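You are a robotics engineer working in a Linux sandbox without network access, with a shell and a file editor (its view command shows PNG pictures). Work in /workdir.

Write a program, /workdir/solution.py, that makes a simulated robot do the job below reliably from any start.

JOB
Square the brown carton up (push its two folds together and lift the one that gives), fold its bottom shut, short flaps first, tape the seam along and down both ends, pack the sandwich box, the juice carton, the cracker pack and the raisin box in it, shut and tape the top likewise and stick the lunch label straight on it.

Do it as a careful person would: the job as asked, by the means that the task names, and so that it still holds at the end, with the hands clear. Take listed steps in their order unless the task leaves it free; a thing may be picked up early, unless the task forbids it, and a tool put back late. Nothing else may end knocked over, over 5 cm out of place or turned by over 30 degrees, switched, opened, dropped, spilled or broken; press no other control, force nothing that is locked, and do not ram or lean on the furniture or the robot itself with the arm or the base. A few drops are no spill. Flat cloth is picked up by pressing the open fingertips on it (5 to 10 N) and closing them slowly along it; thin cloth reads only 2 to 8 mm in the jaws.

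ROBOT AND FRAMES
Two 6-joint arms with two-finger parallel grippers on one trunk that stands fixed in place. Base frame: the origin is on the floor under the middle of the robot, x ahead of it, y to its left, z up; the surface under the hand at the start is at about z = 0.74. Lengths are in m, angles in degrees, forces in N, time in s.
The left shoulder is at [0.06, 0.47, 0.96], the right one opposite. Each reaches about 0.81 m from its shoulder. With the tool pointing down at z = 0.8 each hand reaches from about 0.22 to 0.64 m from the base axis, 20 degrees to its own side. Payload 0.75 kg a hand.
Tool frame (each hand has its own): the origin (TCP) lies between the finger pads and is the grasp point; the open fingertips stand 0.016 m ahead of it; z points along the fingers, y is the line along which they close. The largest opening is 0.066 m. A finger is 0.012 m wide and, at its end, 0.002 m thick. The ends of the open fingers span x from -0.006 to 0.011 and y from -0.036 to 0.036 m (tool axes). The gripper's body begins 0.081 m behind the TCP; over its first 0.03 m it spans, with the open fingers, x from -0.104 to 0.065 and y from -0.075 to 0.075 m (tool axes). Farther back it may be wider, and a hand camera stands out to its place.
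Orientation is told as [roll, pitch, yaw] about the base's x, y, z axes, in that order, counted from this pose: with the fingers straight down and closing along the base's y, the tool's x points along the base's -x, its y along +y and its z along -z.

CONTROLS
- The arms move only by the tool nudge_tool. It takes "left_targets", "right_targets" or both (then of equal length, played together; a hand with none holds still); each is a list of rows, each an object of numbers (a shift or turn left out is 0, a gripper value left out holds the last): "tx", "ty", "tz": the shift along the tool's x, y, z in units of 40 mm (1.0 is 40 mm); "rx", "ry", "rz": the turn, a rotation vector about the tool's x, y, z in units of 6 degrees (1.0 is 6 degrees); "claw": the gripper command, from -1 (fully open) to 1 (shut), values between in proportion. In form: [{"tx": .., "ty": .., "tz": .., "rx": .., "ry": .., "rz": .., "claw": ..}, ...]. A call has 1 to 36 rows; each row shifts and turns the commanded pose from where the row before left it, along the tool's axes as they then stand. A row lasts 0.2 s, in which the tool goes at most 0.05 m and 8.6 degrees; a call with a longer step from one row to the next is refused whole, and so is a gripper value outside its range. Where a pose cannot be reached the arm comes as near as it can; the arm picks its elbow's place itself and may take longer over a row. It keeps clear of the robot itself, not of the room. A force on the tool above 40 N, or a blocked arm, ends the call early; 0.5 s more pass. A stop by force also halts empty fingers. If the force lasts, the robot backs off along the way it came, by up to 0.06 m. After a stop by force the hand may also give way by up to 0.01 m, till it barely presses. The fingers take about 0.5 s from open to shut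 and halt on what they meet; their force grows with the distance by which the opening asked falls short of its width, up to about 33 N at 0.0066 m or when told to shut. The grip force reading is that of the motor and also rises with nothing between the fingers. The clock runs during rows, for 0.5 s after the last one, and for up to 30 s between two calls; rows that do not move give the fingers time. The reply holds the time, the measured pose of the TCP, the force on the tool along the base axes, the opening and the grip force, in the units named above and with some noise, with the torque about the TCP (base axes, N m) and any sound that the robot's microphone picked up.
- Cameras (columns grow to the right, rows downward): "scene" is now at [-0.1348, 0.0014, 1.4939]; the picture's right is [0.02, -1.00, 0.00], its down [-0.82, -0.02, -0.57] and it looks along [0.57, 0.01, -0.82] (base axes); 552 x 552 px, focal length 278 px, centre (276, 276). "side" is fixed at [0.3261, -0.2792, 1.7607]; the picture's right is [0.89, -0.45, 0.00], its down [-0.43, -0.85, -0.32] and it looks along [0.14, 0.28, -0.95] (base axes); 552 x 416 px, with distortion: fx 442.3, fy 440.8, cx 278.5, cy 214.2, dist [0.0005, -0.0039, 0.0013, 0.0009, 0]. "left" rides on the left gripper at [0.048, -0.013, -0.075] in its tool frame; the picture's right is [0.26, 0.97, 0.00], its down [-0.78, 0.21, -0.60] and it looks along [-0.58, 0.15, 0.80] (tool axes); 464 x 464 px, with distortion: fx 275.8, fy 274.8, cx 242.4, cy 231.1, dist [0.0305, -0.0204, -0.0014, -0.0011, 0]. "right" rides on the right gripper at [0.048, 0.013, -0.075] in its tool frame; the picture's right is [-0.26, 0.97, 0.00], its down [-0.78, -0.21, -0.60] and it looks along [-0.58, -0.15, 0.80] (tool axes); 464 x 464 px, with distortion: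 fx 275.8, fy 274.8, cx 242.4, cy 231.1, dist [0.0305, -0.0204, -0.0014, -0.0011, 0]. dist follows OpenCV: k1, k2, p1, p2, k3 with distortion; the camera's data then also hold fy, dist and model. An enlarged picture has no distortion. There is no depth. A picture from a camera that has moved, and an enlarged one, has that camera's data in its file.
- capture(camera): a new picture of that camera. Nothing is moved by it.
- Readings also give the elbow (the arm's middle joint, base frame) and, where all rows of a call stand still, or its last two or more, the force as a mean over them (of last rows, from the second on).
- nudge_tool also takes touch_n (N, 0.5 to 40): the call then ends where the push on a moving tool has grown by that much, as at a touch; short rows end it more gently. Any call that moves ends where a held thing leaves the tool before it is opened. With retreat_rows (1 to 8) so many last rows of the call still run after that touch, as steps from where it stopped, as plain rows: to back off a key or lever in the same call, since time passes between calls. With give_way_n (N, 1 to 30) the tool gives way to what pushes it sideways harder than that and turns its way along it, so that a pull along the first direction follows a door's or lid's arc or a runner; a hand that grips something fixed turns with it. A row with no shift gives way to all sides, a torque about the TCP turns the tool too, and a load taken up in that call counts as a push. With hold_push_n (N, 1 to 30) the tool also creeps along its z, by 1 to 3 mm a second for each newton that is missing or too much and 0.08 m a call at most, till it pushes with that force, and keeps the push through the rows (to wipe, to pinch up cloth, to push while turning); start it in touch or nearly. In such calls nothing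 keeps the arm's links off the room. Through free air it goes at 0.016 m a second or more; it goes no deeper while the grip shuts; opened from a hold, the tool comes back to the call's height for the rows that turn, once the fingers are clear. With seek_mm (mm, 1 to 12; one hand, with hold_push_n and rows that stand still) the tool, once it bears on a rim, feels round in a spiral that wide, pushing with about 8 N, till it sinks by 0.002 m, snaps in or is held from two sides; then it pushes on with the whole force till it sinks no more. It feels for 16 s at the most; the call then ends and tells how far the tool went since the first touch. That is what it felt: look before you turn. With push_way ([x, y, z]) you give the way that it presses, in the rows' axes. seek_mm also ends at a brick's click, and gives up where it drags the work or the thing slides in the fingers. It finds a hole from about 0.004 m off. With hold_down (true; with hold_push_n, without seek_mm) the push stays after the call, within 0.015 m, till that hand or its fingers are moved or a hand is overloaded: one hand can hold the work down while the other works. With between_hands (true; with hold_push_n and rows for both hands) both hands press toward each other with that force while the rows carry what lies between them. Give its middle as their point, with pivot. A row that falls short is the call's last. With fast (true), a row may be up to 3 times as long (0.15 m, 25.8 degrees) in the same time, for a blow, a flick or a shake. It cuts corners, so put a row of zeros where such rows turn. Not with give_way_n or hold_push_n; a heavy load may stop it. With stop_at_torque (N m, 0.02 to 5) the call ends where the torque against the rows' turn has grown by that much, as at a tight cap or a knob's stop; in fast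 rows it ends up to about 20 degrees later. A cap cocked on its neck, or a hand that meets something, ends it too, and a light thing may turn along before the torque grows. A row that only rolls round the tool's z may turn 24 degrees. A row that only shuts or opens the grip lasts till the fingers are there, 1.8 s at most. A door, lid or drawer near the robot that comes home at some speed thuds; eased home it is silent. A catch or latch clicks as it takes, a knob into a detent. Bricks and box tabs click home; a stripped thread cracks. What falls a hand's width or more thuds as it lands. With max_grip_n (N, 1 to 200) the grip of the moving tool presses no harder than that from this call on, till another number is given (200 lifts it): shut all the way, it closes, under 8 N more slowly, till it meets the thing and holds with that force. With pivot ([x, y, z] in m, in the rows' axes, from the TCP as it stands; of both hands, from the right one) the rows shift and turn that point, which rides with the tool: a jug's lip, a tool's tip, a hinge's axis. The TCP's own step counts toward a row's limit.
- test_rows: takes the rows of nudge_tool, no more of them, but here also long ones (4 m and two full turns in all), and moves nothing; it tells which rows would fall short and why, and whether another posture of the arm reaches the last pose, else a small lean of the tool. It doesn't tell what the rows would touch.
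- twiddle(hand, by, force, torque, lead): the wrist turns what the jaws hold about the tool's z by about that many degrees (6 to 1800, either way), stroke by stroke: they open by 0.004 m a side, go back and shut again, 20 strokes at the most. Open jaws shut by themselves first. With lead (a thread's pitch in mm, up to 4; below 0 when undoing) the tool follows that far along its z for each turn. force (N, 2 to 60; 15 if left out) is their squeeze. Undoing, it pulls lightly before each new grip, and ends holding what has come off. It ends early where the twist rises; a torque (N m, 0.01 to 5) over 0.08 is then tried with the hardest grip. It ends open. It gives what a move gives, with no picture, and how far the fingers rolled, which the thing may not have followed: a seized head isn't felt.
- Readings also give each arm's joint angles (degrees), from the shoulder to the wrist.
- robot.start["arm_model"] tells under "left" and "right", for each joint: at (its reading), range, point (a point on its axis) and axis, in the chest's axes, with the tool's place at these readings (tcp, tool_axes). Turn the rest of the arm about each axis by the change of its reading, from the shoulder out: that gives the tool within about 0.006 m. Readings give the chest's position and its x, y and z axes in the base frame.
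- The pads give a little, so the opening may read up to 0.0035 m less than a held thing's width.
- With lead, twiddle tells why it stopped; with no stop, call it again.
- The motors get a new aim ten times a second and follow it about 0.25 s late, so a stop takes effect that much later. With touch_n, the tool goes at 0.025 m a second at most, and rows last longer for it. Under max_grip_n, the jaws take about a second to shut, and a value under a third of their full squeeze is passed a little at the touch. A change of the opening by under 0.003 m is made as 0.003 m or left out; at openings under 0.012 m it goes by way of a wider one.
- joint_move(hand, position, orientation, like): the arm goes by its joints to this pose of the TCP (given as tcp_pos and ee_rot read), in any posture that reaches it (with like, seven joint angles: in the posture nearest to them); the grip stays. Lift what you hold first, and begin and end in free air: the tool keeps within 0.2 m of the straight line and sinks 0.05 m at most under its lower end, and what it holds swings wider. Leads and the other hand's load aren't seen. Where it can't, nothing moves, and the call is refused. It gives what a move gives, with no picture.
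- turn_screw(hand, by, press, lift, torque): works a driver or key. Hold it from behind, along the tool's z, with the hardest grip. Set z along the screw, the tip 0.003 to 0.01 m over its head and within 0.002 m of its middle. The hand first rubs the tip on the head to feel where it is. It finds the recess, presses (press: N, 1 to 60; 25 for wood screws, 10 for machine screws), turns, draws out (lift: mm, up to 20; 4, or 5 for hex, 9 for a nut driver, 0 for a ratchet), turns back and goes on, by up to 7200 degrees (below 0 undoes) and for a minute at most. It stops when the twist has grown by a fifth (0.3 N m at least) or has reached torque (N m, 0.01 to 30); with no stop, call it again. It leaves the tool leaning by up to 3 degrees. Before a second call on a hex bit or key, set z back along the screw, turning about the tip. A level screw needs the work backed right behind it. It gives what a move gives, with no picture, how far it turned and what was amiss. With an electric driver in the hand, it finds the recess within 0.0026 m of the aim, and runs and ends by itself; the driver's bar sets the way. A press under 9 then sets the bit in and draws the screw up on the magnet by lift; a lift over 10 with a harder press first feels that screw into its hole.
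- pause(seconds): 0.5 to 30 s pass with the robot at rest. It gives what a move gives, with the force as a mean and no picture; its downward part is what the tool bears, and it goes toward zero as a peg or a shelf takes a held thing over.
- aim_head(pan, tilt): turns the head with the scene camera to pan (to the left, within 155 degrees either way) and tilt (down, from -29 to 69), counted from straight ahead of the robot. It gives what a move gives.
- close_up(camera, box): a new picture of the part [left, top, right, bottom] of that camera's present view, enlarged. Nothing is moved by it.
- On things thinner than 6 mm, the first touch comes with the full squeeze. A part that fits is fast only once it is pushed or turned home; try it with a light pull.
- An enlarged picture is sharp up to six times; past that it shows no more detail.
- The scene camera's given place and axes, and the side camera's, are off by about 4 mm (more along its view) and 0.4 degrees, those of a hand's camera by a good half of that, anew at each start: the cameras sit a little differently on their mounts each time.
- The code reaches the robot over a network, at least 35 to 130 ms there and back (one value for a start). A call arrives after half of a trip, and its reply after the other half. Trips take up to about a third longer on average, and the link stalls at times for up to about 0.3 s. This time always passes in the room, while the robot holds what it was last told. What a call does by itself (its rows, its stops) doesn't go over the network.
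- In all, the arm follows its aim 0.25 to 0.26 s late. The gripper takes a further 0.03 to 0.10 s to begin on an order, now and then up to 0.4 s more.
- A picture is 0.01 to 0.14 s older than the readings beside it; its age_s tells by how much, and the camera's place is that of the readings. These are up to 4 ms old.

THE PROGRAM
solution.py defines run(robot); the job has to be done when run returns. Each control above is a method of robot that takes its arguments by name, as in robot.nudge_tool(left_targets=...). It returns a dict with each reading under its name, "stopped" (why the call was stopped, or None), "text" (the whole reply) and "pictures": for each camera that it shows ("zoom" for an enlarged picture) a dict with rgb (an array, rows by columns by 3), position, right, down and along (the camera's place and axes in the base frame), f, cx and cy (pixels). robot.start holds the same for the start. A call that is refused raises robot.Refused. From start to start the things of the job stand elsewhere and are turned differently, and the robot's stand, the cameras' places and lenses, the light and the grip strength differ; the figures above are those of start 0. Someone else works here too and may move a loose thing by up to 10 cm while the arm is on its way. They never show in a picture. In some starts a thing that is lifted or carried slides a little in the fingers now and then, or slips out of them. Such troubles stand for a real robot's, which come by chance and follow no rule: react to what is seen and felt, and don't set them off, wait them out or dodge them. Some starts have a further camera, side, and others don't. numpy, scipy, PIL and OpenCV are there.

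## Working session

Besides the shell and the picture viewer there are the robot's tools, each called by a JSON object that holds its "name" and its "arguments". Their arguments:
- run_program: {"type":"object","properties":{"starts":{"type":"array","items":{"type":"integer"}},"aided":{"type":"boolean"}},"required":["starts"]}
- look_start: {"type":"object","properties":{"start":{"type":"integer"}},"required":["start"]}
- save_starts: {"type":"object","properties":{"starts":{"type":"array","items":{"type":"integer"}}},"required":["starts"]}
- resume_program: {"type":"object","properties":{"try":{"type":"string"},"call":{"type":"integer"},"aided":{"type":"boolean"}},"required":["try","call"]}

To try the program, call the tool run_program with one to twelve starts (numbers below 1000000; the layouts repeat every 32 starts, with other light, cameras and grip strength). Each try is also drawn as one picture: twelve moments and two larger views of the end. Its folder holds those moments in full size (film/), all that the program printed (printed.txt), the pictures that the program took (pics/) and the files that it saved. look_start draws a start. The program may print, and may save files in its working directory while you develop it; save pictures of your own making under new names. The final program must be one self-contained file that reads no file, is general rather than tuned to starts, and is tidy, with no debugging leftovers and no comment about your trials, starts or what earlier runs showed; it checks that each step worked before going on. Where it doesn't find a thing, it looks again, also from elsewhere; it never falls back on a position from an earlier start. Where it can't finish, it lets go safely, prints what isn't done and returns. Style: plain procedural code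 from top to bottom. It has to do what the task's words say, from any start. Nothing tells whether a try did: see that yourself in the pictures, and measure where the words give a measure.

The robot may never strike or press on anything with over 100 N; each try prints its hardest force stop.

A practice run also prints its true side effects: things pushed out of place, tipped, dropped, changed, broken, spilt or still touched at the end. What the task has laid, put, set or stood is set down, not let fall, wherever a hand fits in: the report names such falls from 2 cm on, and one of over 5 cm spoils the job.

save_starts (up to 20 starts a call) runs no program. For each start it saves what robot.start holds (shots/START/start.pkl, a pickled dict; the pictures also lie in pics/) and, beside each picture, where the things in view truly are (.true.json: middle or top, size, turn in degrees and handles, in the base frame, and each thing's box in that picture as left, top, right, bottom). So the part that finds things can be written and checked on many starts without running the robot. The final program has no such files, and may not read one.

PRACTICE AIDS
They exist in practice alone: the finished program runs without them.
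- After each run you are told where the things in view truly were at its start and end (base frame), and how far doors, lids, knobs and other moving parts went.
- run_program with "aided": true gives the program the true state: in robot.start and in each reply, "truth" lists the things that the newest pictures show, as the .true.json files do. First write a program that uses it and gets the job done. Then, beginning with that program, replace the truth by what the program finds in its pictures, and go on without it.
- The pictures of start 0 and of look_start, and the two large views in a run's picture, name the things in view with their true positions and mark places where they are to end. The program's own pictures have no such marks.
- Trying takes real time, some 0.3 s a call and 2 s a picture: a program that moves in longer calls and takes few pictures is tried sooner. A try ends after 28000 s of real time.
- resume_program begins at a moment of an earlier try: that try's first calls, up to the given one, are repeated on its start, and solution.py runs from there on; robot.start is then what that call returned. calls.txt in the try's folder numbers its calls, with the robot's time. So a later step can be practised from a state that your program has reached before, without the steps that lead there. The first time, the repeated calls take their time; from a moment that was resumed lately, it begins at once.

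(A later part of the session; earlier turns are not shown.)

```bash
cd /workdir && cat src/10_vision.py src/20_flat.py dev.py exp.py
```

```text
# ----------------------------------------------------------------- cameras

CORNERS = np.array([[i, j, k] for i in (0, 1) for j in (0, 1) for k in (0, 1)], float)
LENS = vec(0.048, 0, -0.075)  # about where a hand's camera sits in its tool frame


def project(cam, points):
    d = np.asarray(points, float) - cam["position"]
    depth = np.maximum(d @ cam["along"], 0.01)
    x, y = d @ cam["right"] / depth, d @ cam["down"] / depth
    if cam.get("dist") is not None:
        k1, k2, p1, p2, _ = cam["dist"]
        r = np.minimum(x * x + y * y, 1.5)
        gain = 1 + k1 * r + k2 * r * r
        x, y = x * gain + 2 * p1 * x * y + p2 * (r + 2 * x * x), y * gain + p1 * (r + 2 * y * y) + 2 * p2 * x * y
    return np.stack([cam["cx"] + cam["f"] * x, cam["cy"] + cam.get("fy", cam["f"]) * y], -1)


def ray(cam, pixels):
    pixels = np.asarray(pixels, float)
    x = x0 = (pixels[..., 0] - cam["cx"]) / cam["f"]
    y = y0 = (pixels[..., 1] - cam["cy"]) / cam.get("fy", cam["f"])
    if cam.get("dist") is not None:
        k1, k2, p1, p2, _ = cam["dist"]
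        for _ in range(3):
            r = x * x + y * y
            gain = 1 + k1 * r + k2 * r * r
            x, y = (x0 - 2 * p1 * x * y - p2 * (r + 2 * x * x)) / gain, (y0 - p1 * (r + 2 * y * y) - 2 * p2 * x * y) / gain
    return np.multiply.outer(x, cam["right"]) + np.multiply.outer(y, cam["down"]) + cam["along"]


def on_level(cam, pixels, z):
    d = ray(cam, pixels)
    return cam["position"] + d * ((z - cam["position"][2]) / d[..., 2])[..., None]


def carried(cam, by):
    """The camera, moved by a rigid motion."""
    turned = {k: by[1] @ cam[k] for k in ("right", "down", "along")}
    return dict(cam, position=by[0] + by[1] @ cam["position"], **turned)


def remounted(cam, error):
    """The camera, shifted and turned in its own axes."""
    A = np.column_stack([cam["right"], cam["down"], cam["along"]])
    R = turn(A @ error[3:])
    return carried(cam, (cam["position"] - R @ cam["position"] + A @ error[:3], R))


def hand_camera(raw, offset, mount):
    hand, q = raw["hand"], raw["joints"]
    return remounted(carried(raw, compose(forward(hand, q + offset), inverse(forward(hand, q)))), mount)


def raw_hand_picture(hand):
    picture = call("capture", camera=hand)["pictures"][hand]
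    return dict(picture, hand=hand, joints=read_joints(hand))


def hand_picture(hand):
    return hand_camera(raw_hand_picture(hand), S["offset"][hand], S["mount"][hand])


def aim_head(pan, tilt):
    call("aim_head", pan=pan, tilt=tilt)
    S["view"] = call("capture", camera="scene")["pictures"]["scene"]


def raw_head_picture(point, radius):
    view = S["view"]
    half = int(np.clip(radius * view["f"] / ((point - view["position"]) @ view["along"]), 20, 270))
    u, v = np.clip(project(view, point), half, np.array(view["rgb"].shape[1::-1]) - half).astype(int).tolist()
    return call("close_up", camera="scene", box=[u - half, v - half, u + half, v + half])["pictures"]["zoom"]


def head_picture(point, radius):
    """An enlarged picture from the head of what lies round this point."""
    return remounted(raw_head_picture(point, radius), S["head"])


def shades(cam):
    """Per pixel: how far red outweighs blue, how far it outweighs green, and the brightness."""
    if "shades" not in cam:
        f = cv2.GaussianBlur(cam["rgb"].astype(np.float32), (0, 0), 0.7)
        total = f.sum(2) + 12
        cam["shades"] = (f[..., 0] - f[..., 2]) / total, (f[..., 0] - f[..., 1]) / total, total / 3
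    return cam["shades"]


def slab(origin, a, b, c):
    return origin + CORNERS @ np.array([a, b, c])


def cover(cam, solids):
    """The pixels that these convex solids take up."""
    mask = np.zeros(cam["rgb"].shape[:2], np.uint8)
    for solid in solids:
        hull = cv2.convexHull(np.clip(np.round((project(cam, solid) - 0.5) * 8), -3e4, 3e4).astype(np.int32))
        cv2.fillConvexPoly(mask, hull, 1, shift=3)
    return mask > 0


def grown(mask, by):
    kernel = cv2.getStructuringElement(cv2.MORPH_ELLIPSE, (2 * abs(by) + 1,) * 2)
    return (cv2.dilate if by > 0 else cv2.erode)(mask.astype(np.uint8), kernel) > 0


def outline(cam, solids, spacing=5):
    """Points on the outline of the solids: a function that gives them in space, their pixels and their normals."""
    height, width = cam["rgb"].shape[:2]
    sides, owner, share, normals = [], [], [], []
    for k, corners in enumerate(project(cam, solids)):
        hull = cv2.convexHull(corners.astype(np.float32), returnPoints=False).ravel()
        a = corners[hull]
        d = np.roll(a, -1, 0) - a
        length = np.linalg.norm(d, axis=1) + 1e-9
        n = np.c_[d[:, 1], -d[:, 0]] / length[:, None]
        n *= np.sign(((a - corners.mean(0)) * n).sum(1))[:, None]
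        sides.append((n, (a * n).sum(1)))
        for i, count in enumerate((np.minimum(length, 600) / spacing).astype(int)):
            owner += [(k, hull[i], hull[(i + 1) % len(hull)])] * count
            share += [(j + 0.5) / count for j in range(count)]
            normals += [n[i]] * count
    owner, share, normals = np.array(owner, int).reshape(-1, 3), np.array(share)[:, None], np.array(normals).reshape(-1, 2)

    def in_space(s):
        return s[owner[:, 0], owner[:, 1]] * (1 - share) + s[owner[:, 0], owner[:, 2]] * share

    pixels = project(cam, in_space(solids))
    keep = (pixels.min(1) > 3) & (pixels[:, 0] < width - 3) & (pixels[:, 1] < height - 3)
    for k, (n, reach) in enumerate(sides):
        keep &= (((pixels + 0.4 * normals) @ n.T - reach).max(1) > 0) | (owner[:, 0] == k)
    owner, share = owner[keep], share[keep]
    return in_space, pixels[keep], normals[keep]


def edge_offsets(inside, usable, pixels, normals, reach):
    """How far along each normal `inside` turns negative, and whether it does so within reach."""
    s = np.arange(-reach - 3, reach + 3.01, 0.5)
    at = pixels[:, None] + normals[:, None] * s[None, :, None] - 0.5
    at = [at[..., 1], at[..., 0]]
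    v = map_coordinates(inside, at, order=1, mode="nearest")
    ok = map_coordinates(usable.astype(np.float32), at, order=1) > 0.9
    here, there = v[:, 6:-7], v[:, 7:-6]
    edge = (here > 0) & (there <= 0) & (v[:, :-13] > 0) & (v[:, 13:] < 0) & ok[:, :-13] & ok[:, 13:] & ok[:, 6:-7]
    offset = s[6:-7] + 0.5 * here / np.maximum(here - there, 1e-6)
    best = np.arange(len(v)), np.where(edge, np.abs(offset), 1e3).argmin(1)
    return offset[best], edge[best]


def fit_outlines(views, start, spread, reaches, mean=None):
    """Adjust numbers till model outlines lie on the edges seen.

    A view is (model, inside, usable, numbers): model(x) gives a camera and solids and depends on x[numbers].
    Returns the numbers and, per view, the share and the count of outline points that found their edge.
    """
    x, spread = np.array(start, float), np.array(spread, float)
    mean = x.copy() if mean is None else mean
    for reach in reaches:
        blocks = []
        for model, inside, usable, numbers in views:
            in_space, pixels, normals = outline(*model(x))
            offset, found = edge_offsets(inside, usable, pixels, normals, reach)
            slopes = np.zeros((len(pixels), len(x)))
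            for i in numbers:
                cam, solids = model(x + np.eye(len(x))[i] * spread[i] / 100)
                slopes[:, i] = ((project(cam, in_space(solids)) - pixels) * normals).sum(1) * 100
            blocks.append((slopes[found], offset[found], usable[pixels[:, 1].astype(int), pixels[:, 0].astype(int)].sum()))
        J, r, d = np.vstack([b[0] for b in blocks]), np.concatenate([b[1] for b in blocks]), np.zeros(len(x))
        for _ in range(8):
            w = 1 / (1 + ((r - J @ d) / max(0.8, reach / 6)) ** 2) ** 2 / 9
            d = np.linalg.solve(J.T @ (J * w[:, None]) + np.eye(len(x)), J.T @ (w * r) - (x - mean) / spread)
        x += d * spread
    hits = np.array([(np.abs(offset - slopes @ d) < 1.8).sum() for slopes, offset, _ in blocks])
    return x, hits / np.maximum([b[2] for b in blocks], 1), hits


def card_colour(cam, solids):
    """`inside` and `usable` for brown card, from the colours on and round the solids."""
    warm, red, light = shades(cam)
    body = cover(cam, solids)
    on = body & (light > 0.45 * np.percentile(light, 85))
    if on.sum() < 50:
        return np.full(warm.shape, -1, np.float32), np.zeros(warm.shape, bool)
    level = np.median(light[on])
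    around = grown(body, 30) & ~body & (light > 0.9 * level)
    plain = np.percentile(warm[around], 30) if around.any() else 0.03
    card = max(np.median(warm[on]), plain + 0.05)
    return warm - (card + plain) / 2, (light > 0.4 * level) & (red < np.median(red[on]) + 0.09)


def plan_view(cam, centre, half, z, scale):
    """The picture redrawn from above for things at height z, and the place of each of its pixels."""
    dy, dx = np.meshgrid(np.arange(half[1], -half[1], -scale), np.arange(half[0], -half[0], -scale))
    places = np.dstack([centre[0] + dx, centre[1] + dy, np.full_like(dx, z)])
    at = (project(cam, places) - 0.5).astype(np.float32)
    return {"rgb": cv2.remap(cam["rgb"], at[..., 0], at[..., 1], cv2.INTER_LINEAR)}, places


def blobs(mask, least):
    count, labels, stats, _ = cv2.connectedComponentsWithStats(mask.astype(np.uint8), connectivity=4)
    order = sorted(range(1, count), key=lambda k: -stats[k, cv2.CC_STAT_AREA])
    return [labels == k for k in order if stats[k, cv2.CC_STAT_AREA] >= least]


def bounding_box(points):
    """Middle, long side, short side and the long side's direction of the least rectangle round these places."""
    (x, y), (a, b), angle = cv2.minAreaRect((points[:, :2] * 1000).astype(np.float32))
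    return vec(x, y, 0) / 1000, max(a, b) / 1000, min(a, b) / 1000, angle if a >= b else angle + 90


# ------------------------------------------- the flat carton and calibration

LONG, SHORT, HIGH, FLAP, CARD = 0.21, 0.15, 0.101, 0.077, 0.004
PARKED = {h: (vec(0.22, -0.42 * SIDE[h], 1.1), DOWN) for h in HANDS}
UPRIGHT = vec(0, 0, 90, 0, 90, 0)  # a posture with the forearm unrolled


def flat_solids(x, y, yaw):
    """The flat carton round its middle; yaw is the direction from its left fold to its right one."""
    short, long, solids = vec(SHORT, 0, 0.0052), vec(LONG, 0, 0), []
    for start, along, half in ((vec(-0.18, 0, 0), long, 0.1275), (vec(0.03, 0, 0), short, 0.1235),
                               (vec(-0.18, 0, CARD), short, 0.1235), (vec(-0.03, 0, 0.0092), long, 0.1275)):
        solids.append(slab(start - HIGH / 2 * Y, along, HIGH * Y, CARD * Z))
        solids.append(slab(start + 0.003 * X - half * Y, along - 0.006 * X, 2 * half * Y, CARD * Z))
    return np.array(solids) @ rz(yaw).T + vec(x, y, TABLE)


def rough_flat_carton(cam):
    """The flat carton as the largest even brown rectangle on the table."""
    plan, places = plan_view(cam, vec(0.42, -0.03), (0.32, 0.42), TABLE + 0.01, 0.003)
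    warm, red, light = shades(plan)
    bright = light > 0.75 * np.percentile(light, 90)
    table = np.percentile(warm[bright], 25)
    best = None
    for step_up in (0.04, 0.07, 0.1):
        brown = (warm > table + step_up) & (red < 0.72 * warm + 0.02) & (light > 0.5 * np.percentile(light, 90))
        brown = grown(grown(grown(brown, 2), -14), 12)
        for blob in blobs(brown, 3000)[:2]:
            middle, a, b, angle = bounding_box(places[blob])
            miss = abs(a - 0.357) + abs(b - 0.252)
            if best is None or miss < best[0]:
                best = miss, vec(middle[0], middle[1], wrap(angle + 90, 180) - 90)
    return best[1] if best and best[0] < 0.14 else None


def find_flat_carton():
    for _ in range(3):
        raw = raw_head_picture(vec(0.42, -0.03, TABLE), 0.36)
        cam = remounted(raw, S["head"])
        guess = rough_flat_carton(cam)
        if guess is not None:
            view = (lambda x: (cam, flat_solids(*x)), *card_colour(cam, flat_solids(*guess)), range(3))
            x, share, _ = fit_outlines([view], guess, (0.03, 0.03, 10), (30, 20, 10, 5, 3))
            if share[0] > 0.3:
                return x, raw
        park(*HANDS)
    raise Trouble("the flat carton is not to be seen")


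def park(*hands):
    for hand in hands:
        swing(hand, PARKED[hand], UPRIGHT)


def calibration_poses(hand, middle):
    """Well-spread postures of the wrist from which the hand's camera has the whole carton in view."""
    s = SIDE[hand]
    sight = vec(-0.44, -0.19 * s, 0.88)
    options = []
    for azimuth in range(-180, 180, 30):
        for tilt in (15, 35, 50):
            way = heading(bearing(hand, middle) + azimuth, tilt)
            for roll in range(0, 360, 45):
                R = axes(way, x=Z + 0.01 * X) @ rz(roll) @ axes(sight, x=X).T
                pose = (middle - 0.4 * way - R @ LENS, R)
                if 0.2 < pose[0][0] < 0.5 and pose[0][2] > 0.92 and s * pose[0][1] < 0.1 and R[2, 2] < 0.1:
                    options += [(q, pose) for q in postures(hand, pose, 8) if abs(q[3]) < 100 and abs(q[4]) > 20 and q[2] > 40]
    chosen = []
    for wish in ((0, 80, 0), (70, 60, 90), (40, -45, 60), (-20, 60, 140), (-70, 50, -30), (0, 45, -120)):
        chosen.append(min(options, key=lambda o: norm((o[0][3:] - wish) * (1, 1.3, 0.6))))
    return chosen


def calibrate():
    """Find the offsets of the joints and of the cameras by looking at the flat carton with all of them."""
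    park(*HANDS)
    aim_head(0, 50)
    flat, raw = find_flat_carton()
    shots = {}
    for hand in HANDS + HANDS:
        if hand in shots:
            continue
        pictures = []
        for q, pose in calibration_poses(hand, vec(flat[0], flat[1], TABLE)):
            swing(hand, pose, q)
            call("pause", seconds=0.5)
            pictures.append(raw_hand_picture(hand))
        park(hand)
        before, (flat, raw) = flat, find_flat_carton()
        if norm((flat - before) * (1, 1, 0.003)) < 0.004:
            shots[hand] = (flat, raw, pictures)
    if len(shots) < 2:
        raise Trouble("the carton does not lie still")
    solve_calibration(shots)


def solve_calibration(shots):
    spread = np.r_[[0.004] * 3, [0.4] * 3, np.tile(np.r_[0.02, 0.02, 3, 1, 0.5, 0.5, 3, 1.5, 3, [0.0023] * 3, [0.25] * 3], 2)]
    start, views = np.zeros(36), []
    for k, (hand, (flat, raw, pictures)) in zip((6, 21), shots.items()):
        start[k:k + 3] = flat
        solids = flat_solids(*flat)
        views.append((lambda x, k=k, raw=raw: (remounted(raw, x[:6]), flat_solids(*x[k:k + 3])),
                      *card_colour(raw, solids), [*range(6), *range(k, k + 3)]))
        for p in pictures:
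            views.append((lambda x, k=k, p=p: (hand_camera(p, x[k + 3:k + 9], x[k + 9:k + 15]), flat_solids(*x[k:k + 3])),
                          *card_colour(p, solids), range(k, k + 15)))
    x, share, _ = fit_outlines(views, start, spread, (40, 30, 18, 10, 5, 3, 3))
    if np.median(share) < 0.5:
        raise Trouble("the cameras do not agree about the carton")
    S["head"] = x[:6]
    for k, hand in zip((6, 21), shots):
        S["offset"][hand], S["mount"][hand] = x[k + 3:k + 9], x[k + 9:k + 15]
        S["aim"][hand] = S["aim"][hand] + S["offset"][hand]
    note("calibrated", x[:6], x[6:21], x[21:], share)


# ---- development helpers
import pickle, json, time, traceback, warnings
warnings.filterwarnings('ignore')
np.set_printoptions(precision=4, suppress=True, linewidth=200)
_log=[]; TR={}
def note(*a):
    if not _log: _log.append(open('log.txt','w',buffering=1))
    _log[0].write(f"[{S.get('n',0)}] "+' '.join(map(str,a))+'\n')
_call=call
def call(name,**k):
    S['n']=S.get('n',0)+1
    r=_call(name,**k); _truth(r)
    if r.get('stopped'): note('STOP',r['stopped'][:130] if 'as much as was asked' not in r['stopped'] else 'touch')
    for line in r.get('text','').split('\n'):
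        if 'out of reach' in line or 'sound' in line or 'heard' in line or 'microphone' in line: note(line[:150])
    if name in('nudge_tool','pause','joint_move'): S.setdefault('rec',[]).append((S['n'],dict(S['sent']),{k:v for k,v in r.items() if k not in('text','pictures','truth')}))
    return r
def _truth(r):
    t=r.get('truth')
    if t:
        for x in (t['things'] if isinstance(t,dict) else t): TR[x['name'].replace('brown carton ','')]=dict(x,n=S.get('n',0))
def st(*hs):
    for h in hs or HANDS:
        p,R=pose_of(h); a=aim_of(h)
        note(f" {h[0]} p{p.round(3)} d{((p-a[0])*1000).round(1)} a{norm(rotvec(R.T@a[1])):.1f} F{force_on(h)} w{width_of(h)} q{np.round(read_joints(h)).astype(int)}")
def tr(tag=''):
    c=TR.get('brown carton',{}); n=max(x['n'] for x in TR.values())
    s=' '.join(f"{''.join(w[0] for w in k.split())}={t['now']:.0f}" for k,t in sorted(TR.items()) if 'now' in t and t['n']>=n-1 and abs(t['now'])>0.9 and k not in('back wall',))
    note(f"{tag} c{c.get('centre')} y{c.get('yaw')} t{c.get('tilt')} {s}")
def look(P,half=0.25,tag='',full=True):
    if full: call('capture',camera='scene')
    c=head_picture(np.array(P,float),half)
    if TR: tr(tag)
    return c
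def save(name,**x):
    S.update(x); pickle.dump(({k:v for k,v in S.items() if k not in('robot','rec')},TR),open('/workdir/ck/'+name+'.pkl','wb')); note('CK',name)
def load(robot,name):
    s,t=pickle.load(open('/workdir/ck/'+name+'.pkl','rb')); S.update(s); TR.update(t); S['robot']=robot
    S.setdefault('lost',{h:False for h in HANDS})
    if 'push' not in S: S.update(push={h:np.zeros(3) for h in HANDS},point={h:0.016*Z for h in HANDS},order={h:S['aim'][h]-S['offset'][h] for h in HANDS})
def run(robot):
    try: main(robot)
    except Exception: note(traceback.format_exc()[-900:])
    pickle.dump(S.get('rec'),open('rec.pkl','wb'))
def peek_pose(hand,target,az,tilt,dist):
    way=heading(az,tilt); R=axes(way,x=-Z+0.01*way)@axes(vec(-0.5,-0.15*SIDE[hand],0.85),x=X).T
    return (target-dist*way-R@LENS,R)
al=44
HELD=(vec(0.046,-0.017,0.029),np.column_stack([vec(cosd(al),0,sind(al)),-Y,vec(sind(al),0,-cosd(al))]))
ROLLER=vec(0.141,-0.047,0)
def gun_tool(centre,d,n,p):
    h=d*cosd(p)+n*sind(p); y=n*cosd(p)-d*sind(p); R=np.column_stack([-h,y,np.cross(-h,y)])
    return compose((centre-R@ROLLER,R),inverse(HELD))
def zoom(hand,P,r):
    c=raw_hand_picture(hand); cc=hand_camera(c,S['offset'][hand],S['mount'][hand]); half=int(np.clip(r*c['f']/norm(P-cc['position']),30,230))
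    u,v=np.clip(project(cc,P),half,464-half).astype(int).tolist(); call('close_up',camera=hand,box=[u-half,v-half,u+half,v+half])
def audit(hand,poses,like=UPRIGHT,tag=''):
    qs=[]
    for p in poses:
        like=nearest_posture(hand,p,like); qs.append(like)
    qs=np.array(qs); note(tag,hand,'q0',qs[0].round(),'q1',qs[-1].round(),'minq5 %.0f'%np.abs(qs[:,4]).min(),'minq3 %.0f'%qs[:,2].min(),'jump %.0f'%(np.abs(np.diff(qs,axis=0)).max() if len(qs)>1 else 0))
def frame():
    c=TR['brown carton']; u=heading(c['yaw']); return vec(c['centre'][0],c['centre'][1],TABLE),u,np.cross(Z,u)

def clamp_pose(hand,c,u,half,rho,beta=9):
    s=-SIDE[hand]; r=turn(-u*rho)@Z; z=s*u*cosd(beta)-r*sind(beta)
    return tip_at(c-s*u*half,axes(z,x=-r))
def ready(way):
    for h in HANDS:
        q,sc=ease(h,way[h]); audit(h,way[h],q,round(sc)); travel(h,way[h][0],q,arch=0.04)
def roll(c0,u0,c1,u1,half,r0,r1,grasp,top):
    def P(h,t,gap=0,z=None):
        c=c0+(c1-c0)*t; u=unit(u0+(u1-u0)*t); r=r0+(r1-r0)*t
        if z is not None: c[2]=z
        return clamp_pose(h,c+turn(-u*(r-r0))@grasp,u,half+gap,r)
    way={h:[P(h,t,0,top) for t in np.linspace(0,1,10)] for h in HANDS}
    ready({h:[shifted(P(h,0,0.025),0.12*Z),P(h,0,0.02)]+way[h] for h in HANDS})
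    move(*[P(h,0,0.015) for h in HANDS],grip={h:0.066 for h in HANDS})
    move(*[P(h,0) for h in HANDS],speed=0.04); move(*[P(h,0) for h in HANDS],push={'left':10*u0,'right':-10*u0},least=3); look(c0,0.26,'clamped',False)
    move(*[way[h] for h in HANDS],speed=0.08,push={'left':10*u1,'right':-10*u1}); st(); look(c0,0.26,'rolled',False)
    move(*[P(h,1) for h in HANDS],speed=0.05); look(c0,0.26,'down',False)
    move(*[P(h,1,0.02) for h in HANDS],push={h:0*Z for h in HANDS},speed=0.06)
    move(*[shifted(P(h,1,0.04),0.15*Z) for h in HANDS])



def ready1(h,way,**k):
    q,sc=ease(h,way); audit(h,way,q,round(sc)); travel(h,way[0],q,arch=0.03,**k)
def box():
    a,b=TR['brown carton'],TR['back wall']; u=heading(a['yaw']); w=np.cross(Z,u); c=(vec(*a['centre'])+b['centre'])/2; c[2]=TABLE+0.177; return c,u,w
def edge_pose(c,w,a,up,back=0.014):
    t=np.interp(a,(30,70,88),(91,76,66)); R=axes(-w*sind(t)-Z*cosd(t),x=up*Z)
    p=c+0.075*w+0.076*(Z*cosd(a)-w*sind(a))+0.004*(w*cosd(a)+Z*sind(a))
    return p-R@vec(-up*(0.006+0.257*back),0,0.016-back),R
def ruler(c,u,a,b,z=0.0):
    w=np.cross(Z,u); R=axes(-w*sind(73)-Z*cosd(73),x=Z)
    return c+a*u+b*w+(0.003+z)*Z-R@vec(-0.006,0,0.016),R
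def held_now():
    g=TR['red tape gun']; p,R=pose_of('right'); t=g['tilt']; Rg=rz(g['yaw'])@ry(t)
    return compose(inverse((p,R)),(vec(*g['centre']),Rg))
def main(robot):
    global HELD
    load(robot,'m'); HELD=S['HELD']; S['load']['right']=(0.42,vec(0.06,0,0.04))
    c,u,w=box(); c[2]=0.924; L=0.109; r=0.012
    def G(a,b,lean): return gun_tool(c+a*u+b*Z,-u,Z,90-lean)
    def where(tag):
        p=compose(compose(pose_of('right'),HELD),(ROLLER,np.eye(3)))[0]-c; note(tag,'roller',(vec(p@u,p@w,p[2])*1000).round(),force_on('right'),width_of('right'))
    def gun(tag):
        look(c,0.25,tag,False); g=TR['red tape gun']; note(g['centre'],g['tilt'],g['yaw'],g['foot_top_z'],g['handles'],pose_of('right')[0])
    for lean,f in ((52,11),(62,6),(70,6)):
        go('right',G(-L-r-0.008,-0.015,lean),speed=0.05,push=0*u)
        go('right',G(-L-r,-0.015,lean),speed=0.02,push=f*u,least=4); where('h')
        go('right',G(-L-r,-0.05,lean),speed=0.03); where(lean); gun(lean); st('right')
    save('n')
    for lean in (50,36,24,12):
        go('right',G(-L-r,-0.05,lean),speed=0.05,spin=20); where(lean)
    go('right',G(-L-r-0.003,-0.075,12),speed=0.04); where('pull')
    go('right',G(-L-r-0.03,-0.075,15),push=0*u,speed=0.04); where('off')
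    go('right',G(-L-r-0.03,0.04,25),speed=0.05); where('up')
    travel('right',gun_tool(vec(0.36,-0.3,0.88),-u,Z,80)); look(c,0.16,'end')
```

```bash
cd /workdir && ls runs | tail -12; for r in 041 043; do echo "#### $r"; sed -n '/^def main/,$p' runs/${r}_start13/solution.py; done; echo "#### 036"; sed -n '/^def main/,$p' runs/036_start13/solution.py; echo '#### 034';  sed -n '/^def main/,$p' runs/034_start13/solution.py
```

```text
033_start13
034_start13
035_start13
036_start13
037_start13
038_start13
039_start13
040_start13
041_start13
042_start13
043_start13
044_start13
#### 041
def main(robot):
    global HELD
    load(robot,'f'); c,u,w=box()
    travel('left',(vec(0.3,0.3,1.05),DOWN),UPRIGHT)
    def pinch(t):
        uu=heading(-88+60*t); return tip_at(c+t*(vec(0.355,-0.05,c[2])-c)-0.077*np.cross(Z,uu)+0.045*Z,axes(-Z-0.2*uu,x=uu))
    way=[pinch(t) for t in np.linspace(0,1,6)]
    ready1('right',[shifted(way[0],0.05*Z)]+way,grip=0.04); go('right',way[0],speed=0.07); jaws('right',0,4)
    go('right',way,spin=25); st('right'); jaws('right',0.03); step('right',0.06*Z); look(c,0.2,'yawed')
    if type(robot).__name__=='Fake': TR['brown carton'].update(yaw=-28,centre=vec(0.355,-0.05,0.8)); TR['back wall'].update(centre=vec(0.355,-0.05,0.8))
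    c,u,w=box()
    def hold(z): return tip_at(c-0.015*w+z*Z,axes(-Z+0.36*w,x=w-0.17*u))
    def E(h,*aa): return [edge_pose(c+0.02*SIDE[h]*u,-SIDE[h]*w,a,-SIDE[h]) for a in aa]
    way=E('left',*range(0,89,8))
    ready1('left',[shifted(way[0],0.03*Z+0.03*w)]+way,grip=0)
    ready1('right',[hold(0.1),hold(0)],grip=0.066); go('right',hold(0.03)); go('right',hold(-0.016),speed=0.04)
    go('left',shifted(way[0],0.008*Z),speed=0.06)
    go('left',way[:2],speed=0.04,push=-6*Z-1.5*w)
    go('left',way[2:7],speed=0.05,push=-8*Z); st('left'); look(c,0.2,48,False)
    go('right',[shifted(hold(0.04),-0.015*w),shifted(hold(0.11),-0.04*w)])
    go('left',way[7:],speed=0.04)
    way=E('right',*range(0,89,8))
    ready1('right',[shifted(way[0],0.03*Z-0.03*w)]+way,grip=0)
    go('right',shifted(way[0],0.008*Z),speed=0.06)
    go('right',way[:2],speed=0.04,push=-6*Z+1.5*w)
    go('right',way[2:6],speed=0.05,push=-8*Z); st('right'); look(c,0.2,40,False)
    go('left',E('left',75,60,45),speed=0.05,push=0*Z); step('left',0.04*Z+0.03*w)
    go('right',way[6:],speed=0.04); st('right'); call('pause',seconds=6)
    go('right',E('right',75,60,45),speed=0.05,push=0*Z); step('right',0.04*Z-0.05*w); look(c,0.2,'roof')
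    go('left',ruler(c,u,0,-0.028,0.06)); go('left',ruler(c,u,0,-0.022),speed=0.05,push=-10*Z); go('left',ruler(c,u,0,-0.022),push=-20*Z,least=3); st('left'); look(c,0.2,'ruler',False); call('capture',camera='left')
    travel('right',(vec(0.25,-0.4,1.05),DOWN),UPRIGHT,grip=0.066)
    look(vec(0.36,-0.36,0.77),0.2); g=TR['red tape gun']; G=(vec(*g['centre']),rz(g['yaw'])); save('h',G=G)
    T=compose(G,(vec(-0.05,-0.017,-0.010),np.diag([1.,-1,-1])))
    ready1('right',[shifted(T,0.08*Z),T]); go('right',T,speed=0.06); jaws('right',0,5); st('right')
    S['load']['right']=(0.29,vec(0.06,0,0.04)); e=G[1][:,0]
    go('right',[shifted(T,0.22*sind(a)*Z+0.2*(1-cosd(a))*e) for a in (10,20,30,40,46)]+[shifted(T,0.24*Z+0.06*e)],speed=0.07); st(); look(vec(0.36,-0.3,0.9),0.25); note(TR['red tape gun'])
    if type(robot).__name__!='Fake': HELD=held_now()
    save('i',HELD=HELD); note(HELD[0])
    c,u,w=box(); c[2]=0.9195; L=0.109; r=0.012
    def G(a,b,lean): return gun_tool(c+a*u+b*Z,-u,Z,90-lean)
    S['point']['right']=compose(HELD,(ROLLER,np.eye(3)))[0]
    wall=[G(L+r,b,0) for b in (-0.055,-0.03,0)]
    corner=[G(L+r*cosd(a),r*sind(a),a*0.15) for a in (30,60,90)]
    top=[G(a,r,15) for a in (0.08,0.055)]
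    ready1('right',[G(L+0.03,0.03,3),G(L+0.03,-0.055,0)]+wall+corner+top)
    go('right',G(L+0.03,-0.055,0),speed=0.07)
    go('right',wall[0],speed=0.03); go('right',wall[0],push=-5*u,least=3); st(); look(c,0.25,'touch',False); call('capture',camera='left'); save('j')
    go('right',wall[1:],speed=0.04); st(); look(c,0.25,'up',False); call('capture',camera='left')
    go('right',corner,speed=0.02,push=-8*Z); st(); look(c,0.25,'corner',False)
    go('right',top,speed=0.04); st(); look(c,0.25,'top',False); call('capture',camera='left'); save('k')
    step('right',0.02*Z,push=0*Z,speed=0.03); st(); look(c,0.25,'lift',False); call('capture',camera='left')
#### 043
def main(robot):
    global HELD
    load(robot,'j'); HELD=S['HELD']; S['load']['right']=(0.42,vec(0.06,0,0.04))
    c,u,w=box(); c[2]=0.924; L=0.109; r=0.012
    def G(a,b,lean): return gun_tool(c+a*u+b*Z,-u,Z,90-lean)
    def where(tag):
        look(c,0.2,tag,False); p=compose(compose(pose_of('right'),HELD),(ROLLER,np.eye(3)))[0]-c; note('  roller',(vec(p@u,p@w,p[2])*1000).round(),force_on('right'),width_of('right'))
    go('right',G(L+r,-0.02,0),speed=0.04); where('a')
    go('right',G(L+r,r+0.003,0),speed=0.03); where('b')
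    go('right',G(L-0.008,r,8),speed=0.02,push=-8*Z-1*u,least=4); where('c')
    go('right',G(0.05,r,25),speed=0.04); where('d')
    c,u,w=box(); c[2]=0.924; top=c-0.007*Z
    go('left',ruler(top,u,0,-0.022,0.006),push=0*Z,least=2); go('left',ruler(top,u,0.02,0.045,0.03)); where('e'); call('capture',camera='left')
    go('left',ruler(top,u,0.02,0.045),speed=0.05);go('left',ruler(top,u,0.02,0.045),push=-15*Z,least=3); save('k')
    go('right',[G(0,r,40),G(-L+0.01,r,48)],speed=0.05); where('f'); call('capture',camera='left'); save('l')
    go('right',G(-L-r,r-0.003,50),speed=0.03,push=-4*Z); where('g')
    go('right',G(-L-r,-0.012,52),speed=0.02,push=5*u,least=4); where('h')
    go('right',G(-L-r,-0.05,52),speed=0.04); where('i'); save('m')
    for lean in (44,36,28,20):
        go('right',G(-L-r,-0.05,lean),speed=0.05,spin=12); where(lean)
    go('right',G(-L-r-0.03,-0.05,25),push=0*u,speed=0.04); where('off')
    go('right',G(-L-r-0.03,0.04,25),speed=0.05); where('up')
    travel('right',gun_tool(vec(0.36,-0.3,0.88),-u,Z,80)); go('left',ruler(top,u,0.02,0.045,0.03),push=0*Z); step('left',0.05*Z+0.05*w); where('free'); call('capture',camera='left')
    travel('left',(vec(0.3,0.3,1.05),DOWN),UPRIGHT); look(c,0.16,'end')
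#### 036
def main(robot):
    load(robot,'e'); u=-Y; w=X; c=vec(0.366,-0.009,0); rim=TABLE+0.174
    def ori(t,fw=0.15): return axes(unit(-Z*cosd(t)+u*sind(t)+fw*X),x=-w)
    def F(h,phi,off=0.0055):
        s=-SIDE[h]; d=s*u*sind(phi)+Z*cosd(phi); n=-s*u*cosd(phi)+Z*sind(phi); t=np.interp(phi,(0,90,145),(35,27,18))
        return tip_at(vec(c[0]+0.006,c[1],rim)-s*u*0.105+0.06*d+off*n,ori(s*t,0.08))
    move(*[F(h,0,0.04) for h in HANDS],grip={h:0 for h in HANDS},least=4)
    move(*[[F(h,a) for a in range(0,51,10)] for h in HANDS],speed=0.07)
    for hold in (0,15,30,60):
        move(*[[F(h,a) for a in range(60,141,10)] for h in HANDS],speed=0.07); t=time.time()
        for k in range(hold//15): call('pause',seconds=15)
        if hold<20: st()
        look(c+0.9*Z,0.2,(hold,round(time.time()-t,1),S['reading']['clock']),False)
        move(*[[F(h,a,0.008) for a in range(130,49,-10)] for h in HANDS],speed=0.07); look(c+0.9*Z,0.2,'free',False)
    call('pause',seconds=20); look(c+0.9*Z,0.2,'later',False)
    move(*[[F(h,a,0.02) for a in (30,0)] for h in HANDS]); save('f')
#### 034
def main(robot):
    load(robot,'d'); O,u,w=frame(); c0=O+0.079*Z; c1=vec(0.37,-0.01,TABLE+0.1275)
    roll(c0,u,c1,-Y,0.109,-45,45,vec(-0.012,0,0.025),TABLE+0.165)
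    u=-Y; w=X; c=c1; rim=TABLE+0.174
    def ori(t,fw=0.15): return axes(unit(-Z*cosd(t)+u*sind(t)+fw*X),x=-w)
    def F(h,phi,off=0.0055):
        s=-SIDE[h]; d=s*u*sind(phi)+Z*cosd(phi); n=-s*u*cosd(phi)+Z*sind(phi); t=np.interp(phi,(0,90,135),(35,27,22))
        return tip_at(vec(c[0]+0.012,c[1],rim)-s*u*0.105+0.06*d+off*n,ori(s*t,0.12))
    for h in HANDS: travel(h,F(h,0,0.04),UPRIGHT,arch=0.03,grip=0)
    st(); look(c1,0.26,'stands'); save('e')
    for top,hold in ((90,0),(130,0),(130,15)):
        an=np.arange(0,top+1,10); move(*[[F(h,a) for a in an] for h in HANDS],speed=0.07); st(); look(c,0.26,top,False)
        if hold: call('pause',seconds=hold)
        an=np.arange(top,-1,-10); move(*[[F(h,a,0.012) for a in an] for h in HANDS],speed=0.07); call('pause',seconds=3); look(c,0.26,'free',False)
    save('f')
```

```bash
cd /workdir && for r in 025 027 028; do echo "#### $r"; sed -n '/^def frame/,$p' runs/${r}_start13/solution.py | tail -n +3; done; cat dry.py; cat lay.py; cat mont.py
```

```text
#### 025
def main(robot):
    load(robot,'b')
    move(shifted(aim_of('left'),0.1*Z),shifted(aim_of('right'),0.1*Z))
    look(vec(0.41,0,0.78),0.28); O,u,w=frame(); O=O+0.003*Y; B=O+0.105*u+0.004*Z; A=O-0.105*u+0.002*Z
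    def ori(t,fw=0.15): return axes(unit(-Z*cosd(t)+u*sind(t)+fw*X),x=-w)
    TIP=vec(0.002,-0.033,0.016); S['point']['right']=TIP
    def sl(a): return np.interp(a,(32,80),(0,0.1))*u
    def L(a,off=0): return tip_at(A+sl(a)+off+np.interp(a,(14,32,60),(0,0.005,0.01))*Z,ori(np.interp(a,(15,50,88),(20,22,43))))
    def K(a): return B+sl(a)+0.15*(cosd(a)*u+sind(a)*Z)
    def R(p,t=-24): return (p-ori(t)@TIP,ori(t))
    swing('left',L(0,-0.015*u+0.08*Z),UPRIGHT); swing('right',R(K(2)+0.015*u+0.08*Z),UPRIGHT)
    move(L(0,-0.015*u),R(K(2)+0.015*u),grip={'left':0,'right':0.066},speed=0.08)
    move(L(0),R(K(2)),speed=0.03)
    mid=O+0.07*Z+0.08*u
    def both(Ls,Rs,f,tag,down=0,**k): move(Ls,Rs,push={'left':f*u,'right':-f*u-down*Z},**k); st(); look(mid,0.26,tag,False)
    both([L(0)],[R(K(2))],22,'sq',least=8,rest=3)
    both([L(0)]*2,[R(K(a)) for a in (6,14)],22,14,speed=0.03,rest=2)
    an=(20,26,32); both([L(a) for a in an],[R(K(a)) for a in an],6,32,down=3,speed=0.06)
    save('c32')
    for an in((42,52,62),(72,80,88)): both([L(a) for a in an],[R(K(a)) for a in an],2,an[-1],down=4,speed=0.06)
    go('right',[R(K(88),t) for t in (-17,-10,-3)],push=-1.5*u-6*Z)
    S['point']['right']=0.016*Z; go('right',R(K(88),-3),push=-1.5*u-10*Z,least=2); st('right')
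    go('left',L(88,-0.03*u+0.01*Z),push=0*Z); step('left',0.12*Z-0.03*u); look(mid,0.26,'alone',False); save('c')
    go('right',[R(K(a),-3) for a in (95,103,110)],push=-1*u-6*Z,speed=0.05); st('right'); look(mid,0.26,110,False)
    for top in (120,135,145):
        P=K(110); P[2]=K(top)[2]
        go('right',R(P,-3),push=-3*Z,speed=0.05); st('right'); look(mid,0.26,top,False)
        P=K(100); P[2]=K(90)[2]+0.02
        go('right',R(P,-3),push=0*Z,speed=0.05); look(mid,0.26,'free',False)
        call('pause',seconds=5); look(mid,0.26,'later',False); save('c%d'%top)
        if TR['left wall']['now']>87 or TR['left wall']['now']<60: break
#### 027
def main(robot):
    load(robot,'c32'); O,u,w=vec(0.408,0.088,TABLE),-Y,X; B=O+0.105*u+0.004*Z; A=O-0.105*u+0.002*Z
    def ori(t,fw=0.15): return axes(unit(-Z*cosd(t)+u*sind(t)+fw*X),x=-w)
    TIP=vec(0.002,-0.033,0.016)
    def sl(a): return np.interp(a,(32,80),(0,0.13))*u
    def L(a,off=0): return tip_at(A+sl(a)+off+np.interp(a,(14,32,60),(0,0.005,0.01))*Z,ori(np.interp(a,(15,50,88),(20,22,43))))
    def K(a): return B+sl(a)+0.15*(cosd(a)*u+sind(a)*Z)
    def R(p,t=-24): return (p-ori(t)@TIP,ori(t))
    mid=O+0.07*Z+0.1*u
    an=(42,52,62,72,80,88); move([L(a) for a in an],[R(K(a)) for a in an],push={'left':2*u,'right':-2*u-4*Z},speed=0.06); look(mid,0.26,88,False)
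    go('right',R(K(88),-18),push=-1.5*u-9*Z,least=3)
    go('left',L(88,-0.02*u+0.01*Z),push=0*Z); step('left',0.15*Z-0.05*u); park('left'); look(mid,0.26,'alone',False); save('c')
    go('right',[R(K(a),-18) for a in np.linspace(88,148,8)[1:]],push=-1*u-4*Z,speed=0.07); st('right'); look(mid,0.26,148,False)
    go('right',[R(K(a),-18) for a in np.linspace(148,88,8)[1:]],push=-4*Z,speed=0.07); st('right'); look(mid,0.26,'back',False)
    step('right',0.02*Z,push=0*Z); look(mid,0.26,'free',False); S['point']['right']=0.016*Z
    step('right',0.06*Z+0.08*u); call('pause',seconds=5); look(mid,0.26,'free',False); save('d')
#### 028
def clamp_pose(hand,c,u,rho,gap,beta=38):
    s=-SIDE[hand]; r=turn(-u*rho)@Z; z=s*u*cosd(beta)-r*sind(beta)
    return tip_at(c-s*u*(0.109+gap),axes(z,x=-r))
def roll(c0,u0,c1,u1,r0,r1,top):
    def P(c,u,r,g): return [clamp_pose(h,c,u,r,g) for h in HANDS]
    way=[]
    for t in np.linspace(0,1,10):
        c=c0+(c1-c0)*t; c[2]=top; way.append(P(c,unit(u0+(u1-u0)*t),r0+(r1-r0)*t,0))
    for k,h in enumerate(HANDS):
        ps=[shifted(P(c0,u0,r0,0.03)[k],0.1*Z),P(c0,u0,r0,0)[k]]+[p[k] for p in way]; q,sc=ease(h,ps); audit(h,ps,q,sc); swing(h,ps[0],q)
    move(*P(c0,u0,r0,0.02),grip={h:0.066 for h in HANDS})
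    move(*P(c0,u0,r0,0),speed=0.04); move(*P(c0,u0,r0,0),push={'left':7*u0,'right':-7*u0},least=3); st(); look(c0,0.26,'clamped',False)
    move([p[0] for p in way],[p[1] for p in way],speed=0.08,push={'left':7*u1,'right':-7*u1}); st(); look(c0,0.26,'rolled',False)
    move(*P(c1,u1,r1,0),speed=0.05); look(c0,0.26,'down',False)
    move(*P(c1,u1,r1,0.025),push={h:0*Z for h in HANDS},speed=0.06)
def main(robot):
    load(robot,'c'); O,u,w=vec(0.408,0.088,TABLE),-Y,X; B=O+0.235*u+0.004*Z; mid=O+0.07*Z+0.1*u
    def ori(t,fw=0.15): return axes(unit(-Z*cosd(t)+u*sind(t)+fw*X),x=-w)
    TIP=vec(0.002,-0.033,0.016)
    def K(a): return B+0.15*(cosd(a)*u+sind(a)*Z)
    def R(p,t=-24): return (p-ori(t)@TIP,ori(t))
    go('right',[R(K(a),-18) for a in np.linspace(88,134,7)[1:]],push=-1*u-5*Z,speed=0.07); call('pause',seconds=20); st('right'); look(mid,0.26,135,False)
    go('right',[R(K(a),-18) for a in np.linspace(134,88,7)[1:]],push=-4*Z,speed=0.07); look(mid,0.26,'back',False)
    step('right',0.02*Z,push=0*Z); look(mid,0.26,'free',False); S['point']['right']=0.016*Z
    step('right',0.06*Z+0.08*u); call('pause',seconds=5); look(mid,0.26,'free',False); save('d')
    O,u,w=frame(); th=TR['left wall']['now']; c0=O+0.078*Z+0.075*cosd(th)*u; c1=vec(0.41,-0.01,TABLE+0.128)
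    roll(c0,u,c1,-Y,-40,50,TABLE+0.16)
    u=-Y; w=X; c=c1; rim=TABLE+0.174
    def F(h,phi,off=0.0055):
        s=-SIDE[h]; d=s*u*sind(phi)+Z*cosd(phi); n=-s*u*cosd(phi)+Z*sind(phi); t=np.interp(phi,(0,90,135),(35,27,22))
        return tip_at(vec(c[0]+0.012,c[1],rim)-s*u*0.105+0.06*d+off*n,ori(s*t,0.12))
    for h in HANDS: step(h,0.1*Z,grip=0); swing(h,F(h,0,0.04),UPRIGHT); audit(h,[F(h,a) for a in range(0,141,10)])
    look(c,0.26,'stand'); save('e')
    for top in (90,140):
        an=np.arange(0,top+1,10); move(*[[F(h,a) for a in an] for h in HANDS],speed=0.07); st(); look(c,0.26,top,False)
        an=np.arange(top,-1,-10); move(*[[F(h,a,0.012) for a in an] for h in HANDS],speed=0.07); call('pause',seconds=3); look(c,0.26,'free',False)
    save('f')
import os,sys
exec(open('/workdir/solution.py').read())
os.chdir('/tmp')
save=lambda name,**x: S.update(x)
class Fake:
    class Refused(Exception): pass
    def __getattr__(s,name):
        def f(**k):
            r=dict(S['reading']); r.update(stopped=None,text='',truth=None)
            for h in HANDS:
                q=S['aim'][h]-S['offset'][h]; p,R=forward(h,q)
                r[h+'_joint angles']=np.insert(q,2,0); r[h+'_tcp_pos']=p; r[h+'_ee_rot']=Rotation.from_matrix(R@DOWN).as_euler('xyz',degrees=True)
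            v=dict(S['view']); r['pictures']={c:v for c in('scene','zoom','left','right')}
            return r
        return f
_load=load
def load(robot,name):
    _load(robot,name); TR.setdefault('red tape gun',dict(centre=[0.33,-0.36,0.769],yaw=-88,n=0))
run(Fake())
t=open('/tmp/log.txt').read()
print(t[t.find('Traceback'):] if 'Traceback' in t or 'File "' in t else 'dry ok')
if len(sys.argv)>1: print(t)
import json,glob,numpy as np,cv2
def things(s):
    out={}
    for f in glob.glob(f'shots/{s}/pics/*.true.json'):
        t=json.load(open(f))
        for x in (t['things'] if isinstance(t,dict) else t): out[x['name']]=x
    return out
if __name__=='__main__':
    W,H=400,200; im=np.full((H*4,W*4,3),255,np.uint8); sc=330
    for s in range(16):
        T=things(s); ox,oy=(s%4)*W,(s//4)*H
        def px(p): return (int(ox+W/2-p[1]*sc),int(oy+H-(p[0]-0.15)*sc))
        def rect(c,a,b,yaw,col):
            u=np.array([np.cos(np.radians(yaw)),np.sin(np.radians(yaw))]); w=np.array([-u[1],u[0]])
            cv2.polylines(im,[np.array([px(np.array(c[:2])+i*a/2*u+j*b/2*w) for i,j in((1,1),(1,-1),(-1,-1),(-1,1))])],True,col,1)
        for n,x in T.items():
            if 'size' in x and 'centre' in x and 'yaw' in x:
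                if n=='brown carton':
                    u=np.array([np.cos(np.radians(x['yaw'])),np.sin(np.radians(x['yaw']))]); rect(np.array(x['centre'][:2])+0.075*u,0.36,0.255,x['yaw'],(0,100,200))
                else: rect(x['centre'],x['size'][0],x['size'][1],x['yaw'],(0,0,255) if 'gun' in n else (0,150,0) if 'label' in n else (120,120,120))
        for xx in(0.3,0.4,0.5,0.6): cv2.line(im,px((xx,0.01)),px((xx,-0.01)),(0,0,0))
        for yy in(-0.2,-0.1,0,0.1,0.2): cv2.line(im,px((0.16,yy)),px((0.18,yy)),(0,0,0))
        cv2.putText(im,str(s),(ox+5,oy+20),0,0.6,(0,0,0)); cv2.rectangle(im,(ox,oy),(ox+W,oy+H),(200,200,200))
    cv2.imwrite('v/lay.png',im)
    print(sorted(set(n for s in range(16) for n in things(s) if 'brown' not in n)))
import sys
from PIL import Image, ImageDraw
# usage: mont.py out cols size files...
out, cols, size = sys.argv[1], int(sys.argv[2]), int(sys.argv[3])
fs = sys.argv[4:]
ims=[]
for f in fs:
    m=Image.open(f).convert('RGB'); s=size/max(m.size)
    m=m.resize((int(m.size[0]*s),int(m.size[1]*s)),Image.LANCZOS)
    d=ImageDraw.Draw(m); t='/'.join(f.split('/')[-3:]).replace('/pics','').replace('.png','')
    d.rectangle((0,0,6*len(t)+4,11),fill=(0,0,0)); d.text((2,0),t,fill=(255,255,0))
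    ims.append(m)
h=max(m.size[1] for m in ims)
rows=(len(ims)+cols-1)//cols
W=Image.new('RGB',(cols*size,rows*h))
for i,m in enumerate(ims): W.paste(m,((i%cols)*size,(i//cols)*h))
W.save(out)
```

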